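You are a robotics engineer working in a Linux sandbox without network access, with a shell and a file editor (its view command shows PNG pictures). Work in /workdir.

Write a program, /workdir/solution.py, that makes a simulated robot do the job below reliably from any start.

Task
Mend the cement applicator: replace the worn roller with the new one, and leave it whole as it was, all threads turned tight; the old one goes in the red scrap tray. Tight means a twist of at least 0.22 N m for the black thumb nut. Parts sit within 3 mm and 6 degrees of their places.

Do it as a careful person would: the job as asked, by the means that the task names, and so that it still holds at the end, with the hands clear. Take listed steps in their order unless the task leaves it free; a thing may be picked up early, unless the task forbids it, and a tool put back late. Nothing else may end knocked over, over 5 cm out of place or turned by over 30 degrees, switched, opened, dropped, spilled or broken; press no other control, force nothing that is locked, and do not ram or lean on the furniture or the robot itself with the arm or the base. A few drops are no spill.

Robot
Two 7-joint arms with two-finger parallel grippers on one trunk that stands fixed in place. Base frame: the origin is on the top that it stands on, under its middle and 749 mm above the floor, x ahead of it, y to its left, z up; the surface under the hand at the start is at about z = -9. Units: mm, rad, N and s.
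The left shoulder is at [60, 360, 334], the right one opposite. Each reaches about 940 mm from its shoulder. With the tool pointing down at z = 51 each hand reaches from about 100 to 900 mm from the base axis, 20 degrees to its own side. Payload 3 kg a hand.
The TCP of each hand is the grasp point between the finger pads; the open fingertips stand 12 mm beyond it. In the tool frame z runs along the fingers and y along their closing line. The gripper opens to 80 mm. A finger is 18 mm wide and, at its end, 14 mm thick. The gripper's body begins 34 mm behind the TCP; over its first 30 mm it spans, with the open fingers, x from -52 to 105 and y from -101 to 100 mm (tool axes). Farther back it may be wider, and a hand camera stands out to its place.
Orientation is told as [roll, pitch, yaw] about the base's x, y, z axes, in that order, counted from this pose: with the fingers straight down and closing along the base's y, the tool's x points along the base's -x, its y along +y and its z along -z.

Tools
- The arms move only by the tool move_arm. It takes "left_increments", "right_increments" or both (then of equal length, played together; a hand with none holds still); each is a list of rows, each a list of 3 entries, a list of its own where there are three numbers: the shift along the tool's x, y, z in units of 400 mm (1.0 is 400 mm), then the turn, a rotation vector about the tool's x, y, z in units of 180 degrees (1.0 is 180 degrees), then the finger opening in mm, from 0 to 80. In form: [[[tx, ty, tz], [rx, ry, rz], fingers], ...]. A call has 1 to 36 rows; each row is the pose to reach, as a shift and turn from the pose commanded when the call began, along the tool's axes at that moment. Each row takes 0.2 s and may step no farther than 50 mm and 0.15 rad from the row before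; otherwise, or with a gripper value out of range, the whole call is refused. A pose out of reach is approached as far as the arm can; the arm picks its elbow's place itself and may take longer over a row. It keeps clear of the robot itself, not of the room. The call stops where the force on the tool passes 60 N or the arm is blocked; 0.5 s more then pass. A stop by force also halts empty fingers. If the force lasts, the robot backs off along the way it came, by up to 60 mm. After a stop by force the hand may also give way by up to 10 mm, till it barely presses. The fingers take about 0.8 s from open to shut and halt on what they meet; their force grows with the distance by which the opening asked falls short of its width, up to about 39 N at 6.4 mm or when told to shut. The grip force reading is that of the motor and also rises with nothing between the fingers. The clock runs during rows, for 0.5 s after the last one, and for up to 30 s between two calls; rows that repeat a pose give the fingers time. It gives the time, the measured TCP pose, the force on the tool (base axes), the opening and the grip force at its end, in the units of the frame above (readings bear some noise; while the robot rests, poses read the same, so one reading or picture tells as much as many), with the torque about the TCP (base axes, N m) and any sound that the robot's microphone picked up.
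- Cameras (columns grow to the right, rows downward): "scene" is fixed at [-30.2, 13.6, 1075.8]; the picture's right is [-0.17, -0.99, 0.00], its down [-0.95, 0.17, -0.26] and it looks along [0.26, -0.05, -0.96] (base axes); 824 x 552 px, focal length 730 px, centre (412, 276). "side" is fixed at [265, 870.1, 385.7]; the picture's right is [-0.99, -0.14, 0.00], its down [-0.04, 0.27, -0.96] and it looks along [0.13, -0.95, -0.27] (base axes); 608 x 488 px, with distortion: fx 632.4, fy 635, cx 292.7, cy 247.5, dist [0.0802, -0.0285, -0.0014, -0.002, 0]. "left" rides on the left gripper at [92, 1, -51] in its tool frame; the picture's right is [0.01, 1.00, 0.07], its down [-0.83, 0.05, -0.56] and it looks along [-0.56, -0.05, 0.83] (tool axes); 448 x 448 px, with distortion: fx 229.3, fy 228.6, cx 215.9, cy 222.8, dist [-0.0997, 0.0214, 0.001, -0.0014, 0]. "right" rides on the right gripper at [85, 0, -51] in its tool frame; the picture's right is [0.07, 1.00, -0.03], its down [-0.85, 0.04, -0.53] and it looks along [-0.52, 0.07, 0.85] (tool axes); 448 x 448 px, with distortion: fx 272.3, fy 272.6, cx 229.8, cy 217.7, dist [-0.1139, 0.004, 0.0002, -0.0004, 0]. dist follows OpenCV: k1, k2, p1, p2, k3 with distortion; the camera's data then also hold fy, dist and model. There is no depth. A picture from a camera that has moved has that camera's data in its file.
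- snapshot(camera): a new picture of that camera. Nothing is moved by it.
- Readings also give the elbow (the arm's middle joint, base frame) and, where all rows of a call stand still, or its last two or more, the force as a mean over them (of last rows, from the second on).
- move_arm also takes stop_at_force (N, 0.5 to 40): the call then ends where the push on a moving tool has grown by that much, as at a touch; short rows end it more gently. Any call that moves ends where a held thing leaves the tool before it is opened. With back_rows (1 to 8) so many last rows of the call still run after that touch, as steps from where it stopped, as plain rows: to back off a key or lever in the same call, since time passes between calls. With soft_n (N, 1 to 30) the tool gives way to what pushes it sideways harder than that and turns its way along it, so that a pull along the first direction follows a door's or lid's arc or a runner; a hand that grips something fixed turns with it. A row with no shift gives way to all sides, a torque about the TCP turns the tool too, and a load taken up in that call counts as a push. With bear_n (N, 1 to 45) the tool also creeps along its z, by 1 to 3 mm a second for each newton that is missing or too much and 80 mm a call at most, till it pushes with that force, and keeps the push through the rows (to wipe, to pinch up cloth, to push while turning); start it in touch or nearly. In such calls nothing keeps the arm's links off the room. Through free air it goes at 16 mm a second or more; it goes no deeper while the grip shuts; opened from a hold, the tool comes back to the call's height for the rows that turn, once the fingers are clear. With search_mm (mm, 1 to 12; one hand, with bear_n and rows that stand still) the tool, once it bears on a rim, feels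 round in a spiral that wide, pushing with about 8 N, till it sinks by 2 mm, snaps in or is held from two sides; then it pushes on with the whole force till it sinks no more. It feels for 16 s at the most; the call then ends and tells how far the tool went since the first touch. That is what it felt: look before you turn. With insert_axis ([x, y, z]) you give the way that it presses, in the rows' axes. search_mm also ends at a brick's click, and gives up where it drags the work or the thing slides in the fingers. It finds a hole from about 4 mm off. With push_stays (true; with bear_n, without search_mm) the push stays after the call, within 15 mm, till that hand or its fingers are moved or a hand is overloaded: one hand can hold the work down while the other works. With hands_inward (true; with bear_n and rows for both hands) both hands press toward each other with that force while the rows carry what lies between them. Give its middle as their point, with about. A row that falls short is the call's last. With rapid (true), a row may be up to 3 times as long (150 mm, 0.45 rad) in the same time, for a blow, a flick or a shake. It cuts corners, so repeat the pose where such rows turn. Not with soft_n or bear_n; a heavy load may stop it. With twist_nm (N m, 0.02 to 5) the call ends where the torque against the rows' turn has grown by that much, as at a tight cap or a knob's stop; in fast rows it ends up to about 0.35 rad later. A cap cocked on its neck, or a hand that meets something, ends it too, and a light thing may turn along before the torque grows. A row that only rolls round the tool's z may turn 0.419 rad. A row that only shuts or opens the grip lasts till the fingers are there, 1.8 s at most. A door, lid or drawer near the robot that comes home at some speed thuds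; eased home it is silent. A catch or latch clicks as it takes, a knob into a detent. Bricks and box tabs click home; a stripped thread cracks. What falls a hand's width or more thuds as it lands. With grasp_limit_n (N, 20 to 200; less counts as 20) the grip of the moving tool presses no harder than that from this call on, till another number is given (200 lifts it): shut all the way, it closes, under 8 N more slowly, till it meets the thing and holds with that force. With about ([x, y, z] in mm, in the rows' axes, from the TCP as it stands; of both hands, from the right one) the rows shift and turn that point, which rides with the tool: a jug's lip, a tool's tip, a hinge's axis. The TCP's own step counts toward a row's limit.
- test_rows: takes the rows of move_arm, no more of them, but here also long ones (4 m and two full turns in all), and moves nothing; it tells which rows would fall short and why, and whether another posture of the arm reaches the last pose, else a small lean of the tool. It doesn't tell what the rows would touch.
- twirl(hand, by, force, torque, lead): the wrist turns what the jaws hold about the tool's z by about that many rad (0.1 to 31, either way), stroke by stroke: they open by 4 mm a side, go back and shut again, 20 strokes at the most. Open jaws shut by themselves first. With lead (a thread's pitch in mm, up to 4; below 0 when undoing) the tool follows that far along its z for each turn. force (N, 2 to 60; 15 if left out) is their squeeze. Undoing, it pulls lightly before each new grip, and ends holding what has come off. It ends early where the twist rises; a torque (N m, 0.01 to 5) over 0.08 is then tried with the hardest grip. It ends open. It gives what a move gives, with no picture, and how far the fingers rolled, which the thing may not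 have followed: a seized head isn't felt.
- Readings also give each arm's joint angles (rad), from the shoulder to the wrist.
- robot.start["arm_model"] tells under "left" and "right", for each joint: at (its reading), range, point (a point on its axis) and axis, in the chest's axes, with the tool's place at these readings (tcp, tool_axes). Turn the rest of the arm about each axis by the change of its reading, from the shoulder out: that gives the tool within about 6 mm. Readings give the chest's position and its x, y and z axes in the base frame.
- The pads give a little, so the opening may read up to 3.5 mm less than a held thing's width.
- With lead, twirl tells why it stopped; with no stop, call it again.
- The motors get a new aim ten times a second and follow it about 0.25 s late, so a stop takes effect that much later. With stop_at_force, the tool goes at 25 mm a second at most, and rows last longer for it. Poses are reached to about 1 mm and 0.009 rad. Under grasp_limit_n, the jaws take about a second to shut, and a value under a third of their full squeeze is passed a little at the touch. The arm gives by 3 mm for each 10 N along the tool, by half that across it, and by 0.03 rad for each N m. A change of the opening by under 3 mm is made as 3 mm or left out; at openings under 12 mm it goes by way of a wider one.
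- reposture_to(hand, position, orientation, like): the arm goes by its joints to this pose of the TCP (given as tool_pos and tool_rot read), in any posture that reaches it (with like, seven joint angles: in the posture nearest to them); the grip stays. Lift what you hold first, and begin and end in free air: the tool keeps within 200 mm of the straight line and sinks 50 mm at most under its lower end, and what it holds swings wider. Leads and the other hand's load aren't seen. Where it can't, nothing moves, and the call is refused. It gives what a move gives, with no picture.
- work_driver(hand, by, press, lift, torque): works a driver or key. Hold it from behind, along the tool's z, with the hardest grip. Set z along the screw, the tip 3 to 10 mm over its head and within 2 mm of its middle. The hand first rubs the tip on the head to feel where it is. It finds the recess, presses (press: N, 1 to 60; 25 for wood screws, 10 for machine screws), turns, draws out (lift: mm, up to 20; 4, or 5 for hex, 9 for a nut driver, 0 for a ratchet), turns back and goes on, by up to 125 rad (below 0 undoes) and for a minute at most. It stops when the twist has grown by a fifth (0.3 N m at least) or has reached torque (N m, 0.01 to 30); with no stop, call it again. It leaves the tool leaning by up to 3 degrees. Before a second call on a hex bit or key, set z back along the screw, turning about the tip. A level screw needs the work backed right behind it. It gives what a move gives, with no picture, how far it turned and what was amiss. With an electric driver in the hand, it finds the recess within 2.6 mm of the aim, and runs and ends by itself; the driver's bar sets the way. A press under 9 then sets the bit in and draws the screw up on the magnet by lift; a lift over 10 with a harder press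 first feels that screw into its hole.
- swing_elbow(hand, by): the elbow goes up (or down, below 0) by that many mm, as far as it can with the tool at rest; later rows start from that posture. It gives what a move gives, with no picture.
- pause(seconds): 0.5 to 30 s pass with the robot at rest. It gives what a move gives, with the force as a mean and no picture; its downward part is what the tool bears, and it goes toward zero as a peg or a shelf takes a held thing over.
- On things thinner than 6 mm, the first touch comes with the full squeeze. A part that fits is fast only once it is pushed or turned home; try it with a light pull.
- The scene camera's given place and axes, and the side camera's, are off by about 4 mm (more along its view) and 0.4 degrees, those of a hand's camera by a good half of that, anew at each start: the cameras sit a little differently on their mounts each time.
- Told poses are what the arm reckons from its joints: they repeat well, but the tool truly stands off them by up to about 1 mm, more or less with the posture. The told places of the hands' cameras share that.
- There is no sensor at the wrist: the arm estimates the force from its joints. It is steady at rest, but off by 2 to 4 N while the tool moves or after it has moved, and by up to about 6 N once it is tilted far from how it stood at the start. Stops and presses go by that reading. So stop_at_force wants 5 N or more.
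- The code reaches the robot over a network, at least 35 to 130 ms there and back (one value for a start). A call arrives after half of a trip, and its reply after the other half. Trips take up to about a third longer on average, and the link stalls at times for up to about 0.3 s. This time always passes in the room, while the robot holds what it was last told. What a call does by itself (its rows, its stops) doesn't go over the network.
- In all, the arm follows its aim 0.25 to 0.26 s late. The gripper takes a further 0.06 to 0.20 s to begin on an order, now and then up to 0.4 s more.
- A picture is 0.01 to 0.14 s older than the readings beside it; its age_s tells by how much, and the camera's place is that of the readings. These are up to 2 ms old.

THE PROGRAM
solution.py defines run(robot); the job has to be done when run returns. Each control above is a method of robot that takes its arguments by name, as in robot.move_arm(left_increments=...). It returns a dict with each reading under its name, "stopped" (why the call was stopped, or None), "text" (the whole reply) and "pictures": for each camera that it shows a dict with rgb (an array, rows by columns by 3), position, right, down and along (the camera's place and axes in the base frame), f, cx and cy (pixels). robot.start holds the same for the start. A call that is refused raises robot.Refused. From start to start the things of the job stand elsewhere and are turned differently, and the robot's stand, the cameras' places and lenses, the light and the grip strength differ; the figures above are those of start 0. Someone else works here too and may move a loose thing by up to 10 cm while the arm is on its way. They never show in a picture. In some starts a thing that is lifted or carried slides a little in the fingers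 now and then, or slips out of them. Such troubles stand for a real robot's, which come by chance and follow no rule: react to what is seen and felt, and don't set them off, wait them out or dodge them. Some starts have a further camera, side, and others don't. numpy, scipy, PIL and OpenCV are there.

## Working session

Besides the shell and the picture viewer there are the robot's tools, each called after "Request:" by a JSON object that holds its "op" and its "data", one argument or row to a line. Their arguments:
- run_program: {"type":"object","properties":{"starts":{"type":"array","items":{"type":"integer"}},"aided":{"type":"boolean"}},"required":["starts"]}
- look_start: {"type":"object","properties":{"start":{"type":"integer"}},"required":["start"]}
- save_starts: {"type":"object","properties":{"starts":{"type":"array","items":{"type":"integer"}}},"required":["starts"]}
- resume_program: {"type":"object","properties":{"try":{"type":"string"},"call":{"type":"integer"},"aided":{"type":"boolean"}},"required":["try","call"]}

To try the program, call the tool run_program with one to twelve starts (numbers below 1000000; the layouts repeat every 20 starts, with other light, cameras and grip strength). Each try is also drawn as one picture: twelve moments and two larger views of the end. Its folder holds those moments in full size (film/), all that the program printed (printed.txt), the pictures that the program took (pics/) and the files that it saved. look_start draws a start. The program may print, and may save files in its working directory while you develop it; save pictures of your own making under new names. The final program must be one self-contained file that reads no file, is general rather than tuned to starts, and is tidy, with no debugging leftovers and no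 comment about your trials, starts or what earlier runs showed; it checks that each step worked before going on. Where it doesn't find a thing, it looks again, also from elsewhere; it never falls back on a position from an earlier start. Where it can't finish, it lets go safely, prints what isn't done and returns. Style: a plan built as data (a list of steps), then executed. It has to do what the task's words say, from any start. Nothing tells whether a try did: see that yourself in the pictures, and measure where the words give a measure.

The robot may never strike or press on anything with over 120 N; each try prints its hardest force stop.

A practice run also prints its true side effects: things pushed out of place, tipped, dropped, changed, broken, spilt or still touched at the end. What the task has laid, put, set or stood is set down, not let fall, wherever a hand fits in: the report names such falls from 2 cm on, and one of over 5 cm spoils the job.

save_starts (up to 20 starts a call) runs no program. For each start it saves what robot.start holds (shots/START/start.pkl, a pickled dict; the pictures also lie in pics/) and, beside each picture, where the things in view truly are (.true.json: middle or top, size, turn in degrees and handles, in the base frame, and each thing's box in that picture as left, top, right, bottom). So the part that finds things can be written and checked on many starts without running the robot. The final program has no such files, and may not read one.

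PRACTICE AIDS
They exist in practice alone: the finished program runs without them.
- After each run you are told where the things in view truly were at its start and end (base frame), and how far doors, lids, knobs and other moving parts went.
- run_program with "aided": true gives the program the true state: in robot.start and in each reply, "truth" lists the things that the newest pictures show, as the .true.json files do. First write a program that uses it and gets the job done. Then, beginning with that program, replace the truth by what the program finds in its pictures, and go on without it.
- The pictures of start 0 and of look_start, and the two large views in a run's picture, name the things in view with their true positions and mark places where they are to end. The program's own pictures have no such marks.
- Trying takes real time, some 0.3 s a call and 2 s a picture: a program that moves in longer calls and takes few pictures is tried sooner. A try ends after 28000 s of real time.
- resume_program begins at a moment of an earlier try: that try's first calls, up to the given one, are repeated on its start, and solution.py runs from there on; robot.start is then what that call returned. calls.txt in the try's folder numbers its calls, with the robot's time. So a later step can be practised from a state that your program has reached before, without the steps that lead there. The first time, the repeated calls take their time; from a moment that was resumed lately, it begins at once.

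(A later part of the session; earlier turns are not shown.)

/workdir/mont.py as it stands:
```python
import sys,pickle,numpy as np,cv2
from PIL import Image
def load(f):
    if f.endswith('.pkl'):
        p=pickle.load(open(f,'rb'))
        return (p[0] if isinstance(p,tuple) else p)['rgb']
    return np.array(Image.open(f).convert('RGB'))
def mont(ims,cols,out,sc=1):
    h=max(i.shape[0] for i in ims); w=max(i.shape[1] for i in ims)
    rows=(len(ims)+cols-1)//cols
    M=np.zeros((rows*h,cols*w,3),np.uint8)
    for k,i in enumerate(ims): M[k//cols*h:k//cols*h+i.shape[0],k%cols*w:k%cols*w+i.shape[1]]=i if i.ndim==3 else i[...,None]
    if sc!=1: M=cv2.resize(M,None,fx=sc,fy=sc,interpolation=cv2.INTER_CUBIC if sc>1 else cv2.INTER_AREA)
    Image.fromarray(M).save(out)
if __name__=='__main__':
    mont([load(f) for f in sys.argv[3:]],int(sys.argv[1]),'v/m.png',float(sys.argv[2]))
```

Request:
{"op": "run_program", "data": {
  "starts": [0,3,10,15],
  "aided": true
}}

```text
start 0: the program ran to its end; ended at 374 s after 152 calls; force stops 0; side effects: applicator nut is still touched; picture: runs/011_start0/film.png
truly, at the start (base frame, mm): new roller middle [234.0, 221.0, 12.0], turned 39.0 degrees; bearing cap middle [336.0, 91.0, 62.0], turned -91.0 degrees; bearing cap middle [334.0, -58.0, 62.0], turned -91.0 degrees; black thumb nut middle [360.0, 91.0, 78.0], turned -91.0 degrees; black thumb nut middle [358.0, -58.0, 78.0], turned -91.0 degrees; worn roller middle [335.0, 17.0, 48.0], turned -91.0 degrees; applicator scrap top [329.0, -276.0, -5.0], turned -87.0 degrees; applicator leaflet middle [606.0, 49.0, 113.0], turned -91.0 degrees; sealed thinner tin middle [661.0, -460.0, 57.0], turned -8.0 degrees; roller rest middle [389.0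, 248.0, 7.0], turned -74.0 degrees; red scrap tray middle [329.0, -276.0, 10.0], turned -87.0 degrees
truly, at the end (base frame, mm): new roller middle [234.0, 221.0, 12.0], turned 39.0 degrees; bearing cap middle [336.0, 91.0, 62.0], turned -91.0 degrees; bearing cap middle [334.0, -58.0, 62.0], turned -91.0 degrees; black thumb nut middle [360.0, 91.0, 78.0], turned -91.0 degrees; black thumb nut middle [358.0, -58.0, 172.0], turned -116.0 degrees; worn roller middle [335.0, 17.0, 48.0], turned -91.0 degrees; applicator scrap top [329.0, -276.0, -5.0], turned -87.0 degrees; red scrap tray middle [329.0, -276.0, 10.0], turned -87.0 degrees; applicator leaflet middle [606.0, 49.0, 113.0], turned -91.0 degrees; waist insert middle [73.0, -159.0, -2.0], turned -73.0 degrees; roller rest middle [389.0, 248.0, 7.0], turned -74.0 degrees
take off right nut: no pose of the hand for the right nut is clear and in reach
take off right nut: no pose of the hand for the right nut is clear and in reach
take off right nut: no pose of the hand for the right nut is clear and in reach
take off right nut: no pose of the hand for the right nut is clear and in reach
take off right nut: no pose of the hand for the right nut is clear and in reach
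take off right nut: no pose of the hand for the right nut is clear and in reach
Not done: take off right nut; take off left nut; take off right cap; take off left cap; scrap worn roller; seat new roller; seat left cap; seat right cap; screw on left nut; screw on right nut; inspect; clear away

start 3: the program ran to its end; ended at 309 s after 146 calls; force stops 0; side effects: applicator nut is still touched; picture: runs/011_start3/film.png
truly, at the start (base frame, mm): new roller middle [490.0, 250.0, 17.0], turned 114.0 degrees; bearing cap middle [335.0, 105.0, 68.0], turned -96.0 degrees; bearing cap middle [318.0, -47.0, 68.0], turned -96.0 degrees; black thumb nut middle [359.0, 103.0, 88.0], turned -106.0 degrees; black thumb nut middle [342.0, -50.0, 87.0], turned 55.0 degrees; worn roller middle [326.0, 29.0, 54.0], turned -96.0 degrees; applicator scrap top [333.0, -238.0, -1.0], turned -82.0 degrees; applicator leaflet middle [586.0, -88.0, 120.0], turned -93.0 degrees; red scrap tray middle [333.0, -238.0, 15.0], turned -82.0 degrees; roller rest middle [371.0, 305.0, 12.0], turned -132.0 degrees; sealed thinner tin middle [685.0, -498.0, 58.0], turned -43.0 degrees
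truly, at the end (base frame, mm): new roller middle [490.0, 250.0, 17.0], turned 114.0 degrees; bearing cap middle [335.0, 105.0, 68.0], turned -96.0 degrees; bearing cap middle [318.0, -47.0, 68.0], turned -96.0 degrees; black thumb nut middle [359.0, 103.0, 88.0], turned -106.0 degrees; black thumb nut middle [343.0, -50.0, 134.0], turned 19.0 degrees; worn roller middle [326.0, 29.0, 54.0], turned -96.0 degrees; applicator scrap top [333.0, -238.0, -1.0], turned -82.0 degrees; red scrap tray middle [333.0, -238.0, 15.0], turned -82.0 degrees; applicator leaflet middle [586.0, -88.0, 120.0], turned -93.0 degrees; waist insert middle [125.0, -160.0, 2.0], turned -128.0 degrees; roller rest middle [371.0, 305.0, 12.0], turned -132.0 degrees
take off right nut: no pose of the hand for the right nut is clear and in reach
take off right nut: no pose of the hand for the right nut is clear and in reach
take off right nut: no pose of the hand for the right nut is clear and in reach
take off right nut: no pose of the hand for the right nut is clear and in reach
take off right nut: no pose of the hand for the right nut is clear and in reach
take off right nut: no pose of the hand for the right nut is clear and in reach
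Not done: take off right nut; take off left nut; take off right cap; take off left cap; scrap worn roller; seat new roller; seat left cap; seat right cap; screw on left nut; screw on right nut; inspect; clear away

start 10: the program ran to its end; ended at 358 s after 140 calls; force stops 0; side effects: applicator nut is still touched; picture: runs/011_start10/film.png
truly, at the start (base frame, mm): new roller middle [95.0, 184.0, 19.0], turned 22.0 degrees; bearing cap middle [274.0, 89.0, 70.0], turned -95.0 degrees; bearing cap middle [261.0, -62.0, 70.0], turned -95.0 degrees; black thumb nut middle [298.0, 87.0, 87.0], turned 18.0 degrees; black thumb nut middle [285.0, -64.0, 86.0], turned -95.0 degrees; worn roller middle [268.0, 14.0, 55.0], turned -95.0 degrees; applicator scrap top [275.0, -271.0, 0.0], turned -101.0 degrees; applicator leaflet middle [545.0, -6.0, 140.0], turned -100.0 degrees; sealed thinner tin middle [644.0, -520.0, 61.0], turned 21.0 degrees; roller rest middle [272.0, 297.0, 19.0], turned -55.0 degrees
truly, at the end (base frame, mm): new roller middle [95.0, 184.0, 19.0], turned 22.0 degrees; bearing cap middle [274.0, 89.0, 70.0], turned -95.0 degrees; bearing cap middle [261.0, -62.0, 70.0], turned -95.0 degrees; black thumb nut middle [298.0, 87.0, 87.0], turned 18.0 degrees; black thumb nut middle [286.0, -64.0, 135.0], turned 56.0 degrees; worn roller middle [268.0, 14.0, 55.0], turned -95.0 degrees; applicator scrap top [275.0, -271.0, 0.0], turned -101.0 degrees; red scrap tray middle [275.0, -271.0, 16.0], turned -101.0 degrees; waist insert middle [101.0, -174.0, 4.0], turned -74.0 degrees; applicator leaflet middle [545.0, -6.0, 140.0], turned -100.0 degrees; roller rest middle [272.0, 297.0, 19.0], turned -55.0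 degrees; sealed thinner tin middle [644.0, -520.0, 61.0], turned 21.0 degrees
take off right nut: no pose of the hand for the right nut is clear and in reach
take off right nut: no pose of the hand for the right nut is clear and in reach
take off right nut: no pose of the hand for the right nut is clear and in reach
take off right nut: no pose of the hand for the right nut is clear and in reach
take off right nut: no pose of the hand for the right nut is clear and in reach
take off right nut: no pose of the hand for the right nut is clear and in reach
Not done: take off right nut; take off left nut; take off right cap; take off left cap; scrap worn roller; seat new roller; seat left cap; seat right cap; screw on left nut; screw on right nut; inspect; clear away

start 15: the program ran to its end; ended at 352 s after 139 calls; force stops 0; side effects: applicator nut is still touched; picture: runs/011_start15/film.png
truly, at the start (base frame, mm): new roller middle [404.0, 169.0, 14.0], turned -3.0 degrees; bearing cap middle [309.0, 101.0, 68.0], turned -93.0 degrees; bearing cap middle [301.0, -59.0, 68.0], turned -93.0 degrees; black thumb nut middle [335.0, 100.0, 86.0], turned -93.0 degrees; black thumb nut middle [326.0, -60.0, 87.0], turned -30.0 degrees; worn roller middle [305.0, 21.0, 53.0], turned -93.0 degrees; applicator scrap top [327.0, -242.0, -4.0], turned -103.0 degrees; applicator leaflet middle [672.0, -93.0, 131.0], turned -92.0 degrees; red scrap tray middle [327.0, -242.0, 12.0], turned -103.0 degrees; sealed thinner tin middle [691.0, -470.0, 59.0], turned 50.0 degrees; roller rest middle [371.0, 289.0, 10.0], turned -93.0 degrees
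truly, at the end (base frame, mm): new roller middle [404.0, 169.0, 14.0], turned -3.0 degrees; bearing cap middle [309.0, 101.0, 68.0], turned -93.0 degrees; bearing cap middle [301.0, -59.0, 68.0], turned -93.0 degrees; black thumb nut middle [335.0, 100.0, 86.0], turned -93.0 degrees; black thumb nut middle [326.0, -60.0, 137.0], turned 105.0 degrees; worn roller middle [305.0, 21.0, 53.0], turned -93.0 degrees; applicator scrap top [327.0, -242.0, -4.0], turned -103.0 degrees; red scrap tray middle [327.0, -242.0, 12.0], turned -103.0 degrees; waist insert middle [137.0, -165.0, -2.0], turned -107.0 degrees; applicator leaflet middle [672.0, -93.0, 131.0], turned -92.0 degrees; roller rest middle [371.0, 289.0, 10.0], turned -93.0 degrees
take off right nut: no pose of the hand for the right nut is clear and in reach
take off right nut: no pose of the hand for the right nut is clear and in reach
take off right nut: no pose of the hand for the right nut is clear and in reach
take off right nut: no pose of the hand for the right nut is clear and in reach
take off right nut: no pose of the hand for the right nut is clear and in reach
take off right nut: no pose of the hand for the right nut is clear and in reach
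Not done: take off right nut; take off left nut; take off right cap; take off left cap; scrap worn roller; seat new roller; seat left cap; seat right cap; screw on left nut; screw on right nut; inspect; clear away
```

```bash
cd /workdir; grep -v ' > ' runs/011_start0/log.txt | head -22 | cut -c1-250; head -3 runs/011_start0/reach.txt | cut -c1-300; grep -h -E '< (measure_in|free_spot)' runs/011_start{3,10,15}/log.txt
```

```text
    0.0 c0 v0 STEP clear away cpu 0
   11.6 c2 v0 STEP survey right cpu 0
   59.4 c25 v11 < free_spot [170.   -20.    -9.73] 
   59.4 c25 v11 STEP survey left cpu 7
  110.2 c49 v22 < free_spot [170.   -25.    -9.27] 
  110.2 c49 v22 STEP find new roller cpu 12
  121.8 c57 v26   < examine . [234.69 221.14  12.34] y39.2 zx0.5 zy0.0 marks n6 max0.91 last0.83 TRUE [234.0, 221.0, 12.0] y39.0 t0 err [0.69 0.14 0.34]
  121.8 c57 v26 < locate . 
  121.8 c57 v26 STEP take off right nut cpu 13
  129.1 c61 v28 < free_spot [170.   -20.    -9.27] 
  142.5 c67 v29   < go_to_nut 0.41 [357.93 -58.27  78.82] y-0.9 zx0.0 zy0.0 marks n4 max0.82 last0.25 TRUE [358.0, -58.0, 78.0] y-91.0 t0 err [-0.07 -0.27  0.82]
  210.5 c68 v29   # twirl {'hand': 'left', 'by': -19, 'force': 30, 'lead': -1.25} fingers rolled: -15.01 | strokes: 6 [357.8, -57.7, 87.9] [-1.2, 0.9, -0.3] 44.6
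  213.6 c72 v30   < go_to_nut 2.82 [357.93 -58.27  81.23] y-0.9 zx0.0 zy0.0 marks n4 max0.84 last0.26 TRUE [358.0, -58.0, 81.0] y52.0 t0 err [-0.07 -0.27  0.23]
  276.0 c73 v30   # twirl {'hand': 'left', 'by': -19, 'force': 30, 'lead': -1.25} fingers rolled: -12.566 | strokes: 5 [357.8, -57.5, 89.1] [0.5, 0.2, -1.4] 45.0
  279.2 c77 v31   < go_to_nut 5.47 [357.93 -58.27  83.88] y-0.9 zx0.0 zy0.0 marks n4 max0.89 last0.27 TRUE [358.0, -58.0, 84.0] y58.0 t0 err [-0.07 -0.27 -0.12]
  342.1 c78 v31   # twirl {'hand': 'left', 'by': -19, 'force': 30, 'lead': -1.25} fingers rolled: -12.566 | strokes: 5 [357.7, -58.2, 92.6] [-1.1, 1.3, -1.8] 43.2
  345.4 c82 v32   < go_to_nut 8.16 [357.93 -58.27  86.58] y-0.9 zx0.0 zy0.0 marks n4 max0.86 last0.86 TRUE [358.0, -58.0, 86.0] y64.0 t0 err [-0.07 -0.27  0.58]
  363.1 c83 v32   # twirl {'hand': 'left', 'by': -19, 'force': 30, 'lead': -1.25} fingers rolled: -3.142 | strokes: 2 | stopped: it has come off its thread and is still held [357.9, -58.3, 98.5] [0.2, 1.4, -0.9] 27.0
  366.1 c85 v33   < measure_in_hand . [ 0.38 -0.19 -6.46] y-0.0 zx-0.6 zy-0.0 w27.0 marks n1 max0.83 last0.83 TRUE [358.0, -58.0, 127.0] y-116.0 t0 err [ 0.14 -0.34  0.34]
  366.1 c96 v33     ! best_pose Trouble('no pose of the hand for the right nut is clear and in reach')
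  366.1 c96 v33   ! bring_over Trouble('no pose of the hand for the right nut is clear and in reach')
  366.1 c96 v33 ! set_down Trouble('no pose of the hand for the right nut is clear and in reach')
86 left hand would fall short: row 4, 5, 6, 7, 8, 9, 10, 11, 12, 13, 14, 15, 16, 17 (row 4: the arm would meet the robot's body; short by 11.0 mm and 0.192 rad; another posture of the arm reaches the last pose)
87 left hand would fall short: row 4, 5, 6, 7, 8, 9, 10, 11, 12, 13, 14, 15, 16 (row 4: the arm would meet the robot's body; short by 18.0 mm and 0.279 rad; another posture of the arm reaches the last pose)
88 left hand would fall short: row 4, 5, 6, 7, 8, 9, 10, 11, 12, 13, 14, 15, 16, 17, 18, 19 (row 4: the arm would meet the robot's body; short by 7.0 mm and 0.14 rad; another posture of the arm reaches the last pose)
   59.9 c25 v11 < free_spot [170.  107.5  -5.6] 
  110.7 c49 v22 < free_spot [170.   -17.5   -5.52] 
  130.0 c61 v28 < free_spot [172.5   42.5   -5.52] 
  303.4 c80 v32   < measure_in_hand . [ 0.62 -0.64 -6.6 ] y-0.0 zx-0.0 zy0.0 w27.7 marks n1 max0.82 last0.82 TRUE [342.0, -50.0, 134.0] y19.0 t0 err [ 0.67  0.04 -0.21]
   60.6 c25 v11 < free_spot [ 445.  -347.5   -3.4] 
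  111.7 c49 v22 < free_spot [435.   340.    -3.74] 
  132.5 c61 v28 < free_spot [437.5  332.5   -3.74] 
  352.7 c80 v32   < measure_in_hand . [-0.86  0.09 -5.86] y-0.0 zx0.0 zy-0.0 w27.5 marks n1 max0.9 last0.9 TRUE [286.0, -64.0, 135.0] y56.0 t0 err [-0.32 -0.13  0.04]
   58.4 c25 v11 < free_spot [ 495.   -410.     -8.72] 
  109.2 c49 v22 < free_spot [520.   302.5   -9.16] 
  128.1 c61 v28 < free_spot [520.   302.5   -9.16] 
  346.9 c79 v32   < measure_in_hand . [-0.19  0.26 -6.07] y-0.0 zx0.1 zy-0.0 w29.1 marks n1 max0.81 last0.81 TRUE [326.0, -60.0, 137.0] y105.0 t0 err [-0.46 -0.62 -0.87]
```

```bash
cd /workdir; for s in 3 10 15; do head -2 runs/011_start$s/reach.txt | cut -c1-300; done; grep -v ' > ' runs/011_start10/log.txt | sed -n '17,21p' | cut -c1-250; grep -h 'twirl' runs/011_start3/log.txt | cut -c70-200
```

```text
81 left hand would fall short: row 4, 5, 6, 7, 8, 9, 10, 11, 12, 13, 14, 15, 16, 17, 18 (row 4: the arm would meet the robot's body; short by 10.0 mm and 0.192 rad; another posture of the arm reaches the last pose)
82 left hand would fall short: row 4, 5, 6, 7, 8, 9, 10, 11, 12, 13, 14, 15, 16 (row 4: the arm would meet the robot's body; short by 17.0 mm and 0.262 rad; another posture of the arm reaches the last pose)
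81 left hand would fall short: row 6, 7, 8, 9, 10, 11, 12, 13 (row 6: the arm would meet the robot's body; short by 27.0 mm and 0.279 rad; another posture of the arm reaches the last pose)
82 left hand would fall short: row 5, 6, 7, 8, 9, 10, 11, 12 (row 5: the arm would meet the robot's body; short by 4.0 mm and 0.035 rad; another posture of the arm reaches the last pose)
80 left hand would fall short: row 5, 6, 7, 8, 9, 10, 11, 12 (row 5: the arm would meet the robot's body; short by 19.0 mm and 0.209 rad; another posture of the arm reaches the last pose)
81 left hand would fall short: row 5, 6, 7, 8, 9, 10, 11, 12 (row 5: the arm would meet the robot's body; short by 5.0 mm and 0.052 rad; another posture of the arm reaches the last pose)
  349.7 c78 v31   # twirl {'hand': 'left', 'by': -19, 'force': 30, 'lead': -1.25} fingers rolled: -12.566 | strokes: 5 | stopped: it has come off its thread and is still held [285.8, -63.6, 105.6] [-1.0, 0.3, -0.7] 27.7
  352.7 c80 v32   < measure_in_hand . [-0.86  0.09 -5.86] y-0.0 zx0.0 zy-0.0 w27.5 marks n1 max0.9 last0.9 TRUE [286.0, -64.0, 135.0] y56.0 t0 err [-0.32 -0.13  0.04]
  352.7 c90 v32     ! best_pose Trouble('no pose of the hand for the right nut is clear and in reach')
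  352.7 c90 v32   ! bring_over Trouble('no pose of the hand for the right nut is clear and in reach')
  352.7 c90 v32 ! set_down Trouble('no pose of the hand for the right nut is clear and in reach')
ead': -1.25} fingers rolled: -15.01 | strokes: 6 [342.6, -49.9, 97.0] [-1.1, -1.0, 0.6] 44.1
ead': -1.25} fingers rolled: -12.566 | strokes: 5 [342.2, -49.8, 98.7] [-0.2, 1.7, 0.9] 44.1
ead': -1.25} fingers rolled: -3.142 | strokes: 2 | stopped: it has come off its thread and is still held [342.5, -50.5, 105.5] [-1.
```

```bash
cd /workdir; ls runs/011_start15/film; python3 -c "
from mont import *
import glob
f=sorted(glob.glob('runs/011_start15/film/*'));g=sorted(glob.glob('runs/011_start10/film/*'))
im=load('runs/011_start15/film.png'); print(im.shape); mont([im],1,'v/m.png',1100/im.shape[1])"
```

```text
00_0s.png
01_16s.png
02_29s.png
03_41s.png
04_58s.png
05_73s.png
06_86s.png
07_103s.png
08_116s.png
09_134s.png
10_279s.png
11_352s.png
(1000, 1280, 3)
```

View /workdir/v/m.png

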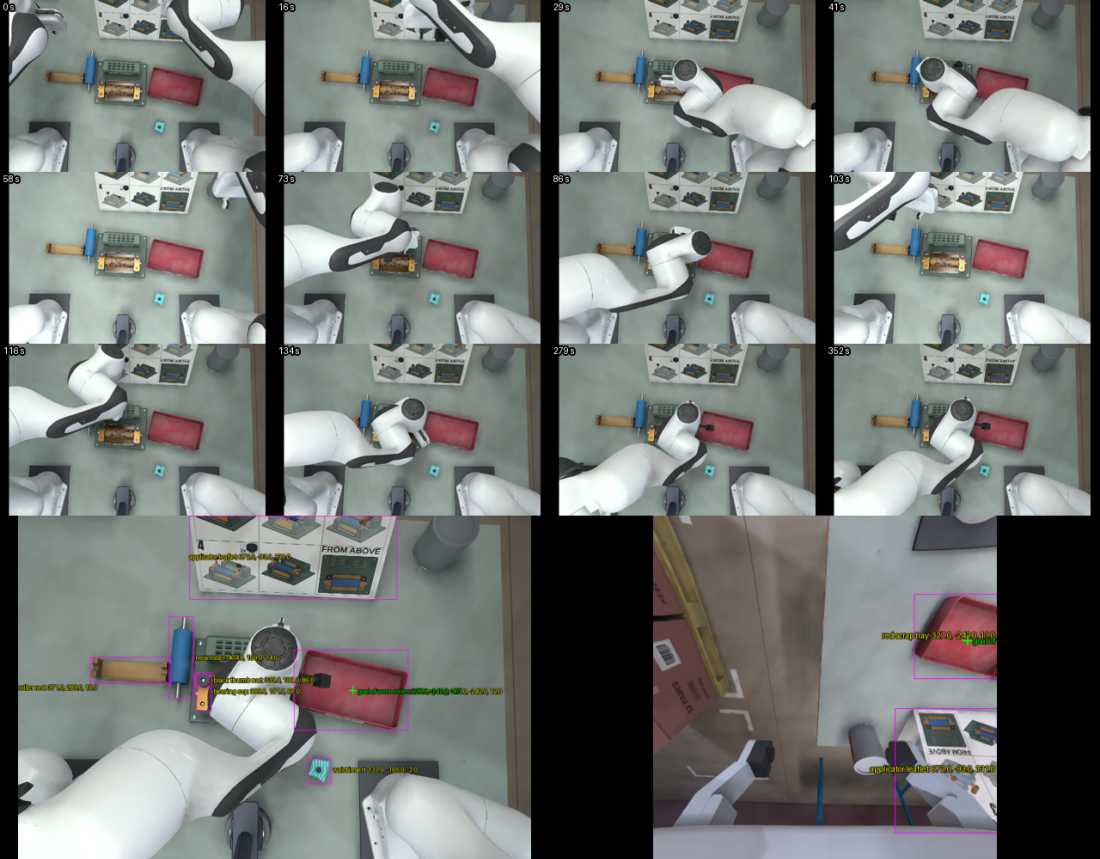

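```bash
cd /workdir && ls && wc -l src/*.py devtail.py && cat build.sh && cat src/a_head.py src/b_shapes.py
```

```text
__pycache__
build.sh
dev.py
devtail.py
lib0.py
mont.py
pics
runs
shots
solution.py
src
start0
t_col.py
t_find.py
t_shape.py
tab.py
v
   79 src/a_head.py
  110 src/b_shapes.py
  219 src/c_vision.py
  184 src/c_w_parts.py
  173 src/d_arm.py
  519 src/e_job.py
   81 devtail.py
 1365 total
#!/bin/bash
cd /workdir; cat src/a_head.py src/b_shapes.py src/c_vision.py src/c_w_parts.py src/d_arm.py src/e_job.py > solution.py
[ "$1" = final ] || cat devtail.py >> solution.py
python3 -m py_compile solution.py; date
"""Replace the worn roller of the cement applicator.

The hand cameras are calibrated on the applicator itself.  Every part is found by its colour
and measured by fitting a solid model to the edges in the picture: where it lies, again in
the fingers, and once more in its new place.  Poses are 4 x 4 matrices; units are mm and rad.
"""
import itertools
import math

import cv2
import numpy as np
from scipy import ndimage
from scipy.spatial.transform import Rotation

HANDS = ("left", "right")
SIDE = {"left": 1.0, "right": -1.0}


class Trouble(Exception):
    """A step did not come out as it should."""


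class Dropped(Trouble):
    """The held part has left the fingers."""


# ---------------------------------------------------------------- poses

def shift(x=0.0, y=0.0, z=0.0):
    pose = np.eye(4)
    pose[:3, 3] = x, y, z
    return pose


def turn(x=0.0, y=0.0, z=0.0):
    pose = np.eye(4)
    pose[:3, :3] = cv2.Rodrigues(np.array([x, y, z], float))[0]
    return pose


def nudge(six):
    return shift(*six[:3]) @ turn(*six[3:6])


def inverse(pose):
    return np.linalg.inv(pose)


def apply(pose, points):
    return np.asarray(points, float) @ pose[:3, :3].T + pose[:3, 3]


def place_of(pose):
    return pose[:3, 3].copy()


def rotation_of(pose):
    return Rotation.from_matrix(pose[:3, :3]).as_rotvec()


def heading_of(pose):
    return math.atan2(pose[1, 0], pose[0, 0])


def wrap(angle):
    return (angle + math.pi) % (2 * math.pi) - math.pi


def length(vector):
    return float(np.linalg.norm(vector))


DOWN = turn(y=math.pi)


def tool_pose(point, yaw, pitch=0.0):
    return shift(*point) @ turn(z=yaw) @ turn(y=pitch) @ DOWN


# ---------------------------------------------------------------- solid models

class Prism:
    """A convex outline (anticlockwise) drawn out from `low` to `high` along the z of `pose`."""

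    def __init__(self, outline, low, high, pose=np.eye(4), holes=()):
        outline = np.asarray(outline, float)
        sides = np.roll(outline, -1, axis=0) - outline
        spans = np.linalg.norm(sides, axis=1)
        normals = np.c_[sides[:, 1] / spans, -sides[:, 0] / spans, np.zeros(len(spans))]
        up = np.array([0.0, 0.0, 1.0])
        ends = np.cumsum(spans)
        edges = []
        for z, face in ((low, -up), (high, up)):
            for way in np.arange(0.7, ends[-1], 2.0):
                k = np.searchsorted(ends, way)
                along = sides[k] / spans[k]
                x, y = outline[k] + sides[k] - along * (ends[k] - way)
                edges.append([x, y, z, *along, 0, *face, *normals[k], 1])
            for (x, y, radius), (c, s) in itertools.product(holes, circle(1.0, 16)):
                edges.append([x + radius * c, y + radius * s, z, -s, c, 0, *face, *face, 1])
        for k, z in itertools.product(range(len(outline)), np.arange(low + 1, high, 2.0)):
            sharp = normals[k] @ normals[k - 1] < 0.5
            edges.append([*outline[k], z, *up, *normals[k - 1], *normals[k], sharp])
        edges = np.array(edges)
        axes = pose[:3, :3].T
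        self.points = apply(pose, edges[:, :3])
        self.tangents = edges[:, 3:6] @ axes
        self.faces = edges[:, 6:9] @ axes, edges[:, 9:12] @ axes
        self.sharp = edges[:, 12] > 0
        self.corners = apply(pose, [[*xy, z] for z in (low, high) for xy in outline])
        self.normals = np.vstack([normals, -up, up]) @ axes
        on_faces = np.vstack([self.corners[:len(outline)], self.corners[[0, -1]]])
        self.offsets = np.sum(self.normals * on_faces, axis=1)

    def edges_seen_from(self, eye):
        first, second = (np.sum(face * (eye - self.points), axis=1) > 0 for face in self.faces)
        seen = np.where(self.sharp, first | second, first ^ second)
        return self.points[seen], self.tangents[seen]

    def hides(self, points, eye):
        depth = points @ self.normals.T - self.offsets + 0.3
        rate = (eye - points) @ self.normals.T + 1e-9
        crossing = -depth / rate
        enters = np.where(rate < 0, crossing, 0.0).max(axis=1, initial=0.0)
        leaves = np.where(rate > 0, crossing, 1.0).min(axis=1, initial=1.0)
        return enters < leaves

    def gap_to(self, points):
        return (points @ self.normals.T - self.offsets).max(axis=1)


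def circle(radius, count=32):
    angles = (np.arange(count) + 0.5) * 2 * math.pi / count
    return radius * np.c_[np.cos(angles), np.sin(angles)]


def oblong(x0, x1, y0, y1, radius=0.0):
    corners = np.array([[x1 - radius, y1 - radius], [x0 + radius, y1 - radius],
                        [x0 + radius, y0 + radius], [x1 - radius, y0 + radius]])
    return np.repeat(corners, 4, axis=0) + circle(radius, 16) if radius else corners


def box(x0, x1, y0, y1, z0, z1):
    return Prism(oblong(x0, x1, y0, y1), z0, z1)


def resize(factor):
    return np.diag([factor, factor, factor, 1.0])


# A shape is a list of prisms, and a body is a pair of a shape and its pose.  The applicator's
# frame lies on the bench under the roller's middle: x to the studs, y along the roller.
BEARING_Y, STUD_X, AXLE_Z, BEARING_TOP, CAP_TOP, STUD_TOP = 74.3, 23.8, 57.3, 64.3, 78.1, 89.0
ALONG_X = turn(y=math.pi / 2)
NUT = [Prism(circle(14.55), -2.5, 9.5, holes=[(0, 0, 4.05)]), Prism(circle(8.5), -9.5, -2.5)]
CAP = [Prism(oblong(-37.6, 37.6, -11.85, 11.85, 4.0), -6.7, 6.7,
             holes=[(-STUD_X, 0, 4.45), (STUD_X, 0, 4.45)])]
ROLLER = [Prism(circle(21.9), -59.5, 59.5, ALONG_X), Prism(circle(5.9, 16), -94, 94, ALONG_X)]
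FRAME = [box(-60, 134, -119, 119, 0, 8),
         box(-37.6, 37.6, BEARING_Y - 12, BEARING_Y + 12, 8, BEARING_TOP),
         box(-37.6, 37.6, -BEARING_Y - 12, 12 - BEARING_Y, 8, BEARING_TOP),
         box(-44, 44, -62, 62, 8, 35),
         box(67, 127, -80, 80, 8, 64)]
STUDS = [Prism(circle(4.5, 8), BEARING_TOP, STUD_TOP, shift(STUD_X, side * BEARING_Y))
         for side in (1, -1)]
FINGER = [Prism([(-12, 0), (5, 0), (5, 16), (-12, 13)], -9, 9, ALONG_X),
          Prism([(3, 6), (34, 12), (34, 27), (18, 27), (3, 16)], -11, 11, ALONG_X)]
PALM = [box(-30, 25, -102, 102, -112, -34), Prism(circle(48, 8), -240, -105)]
HAND_CAMERA = [box(55, 110, -22, 22, -92, -38)]


def gripper(tool, opening):
    finger = shift(y=opening / 2)
    return [(FINGER, tool @ finger), (FINGER, tool @ turn(z=math.pi) @ finger), (PALM, tool)]


def gripper_skin(opening):
    """Points on the hand's outside, in the tool's frame."""
    fingers = [apply(pose, prism.points[::3])
               for shape, pose in gripper(np.eye(4), opening)[:2] for prism in shape]
    return np.vstack([*fingers, grid(-30, 25, -102, 102, 11, -34), grid(55, 110, -22, 22, 11, -38),
                      *(prism.points[::10] for prism in PALM + HAND_CAMERA)])


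def gap_between(points, bodies):
    return min(prism.gap_to(apply(inverse(pose), points)).min()
               for shape, pose in bodies for prism in shape)
```

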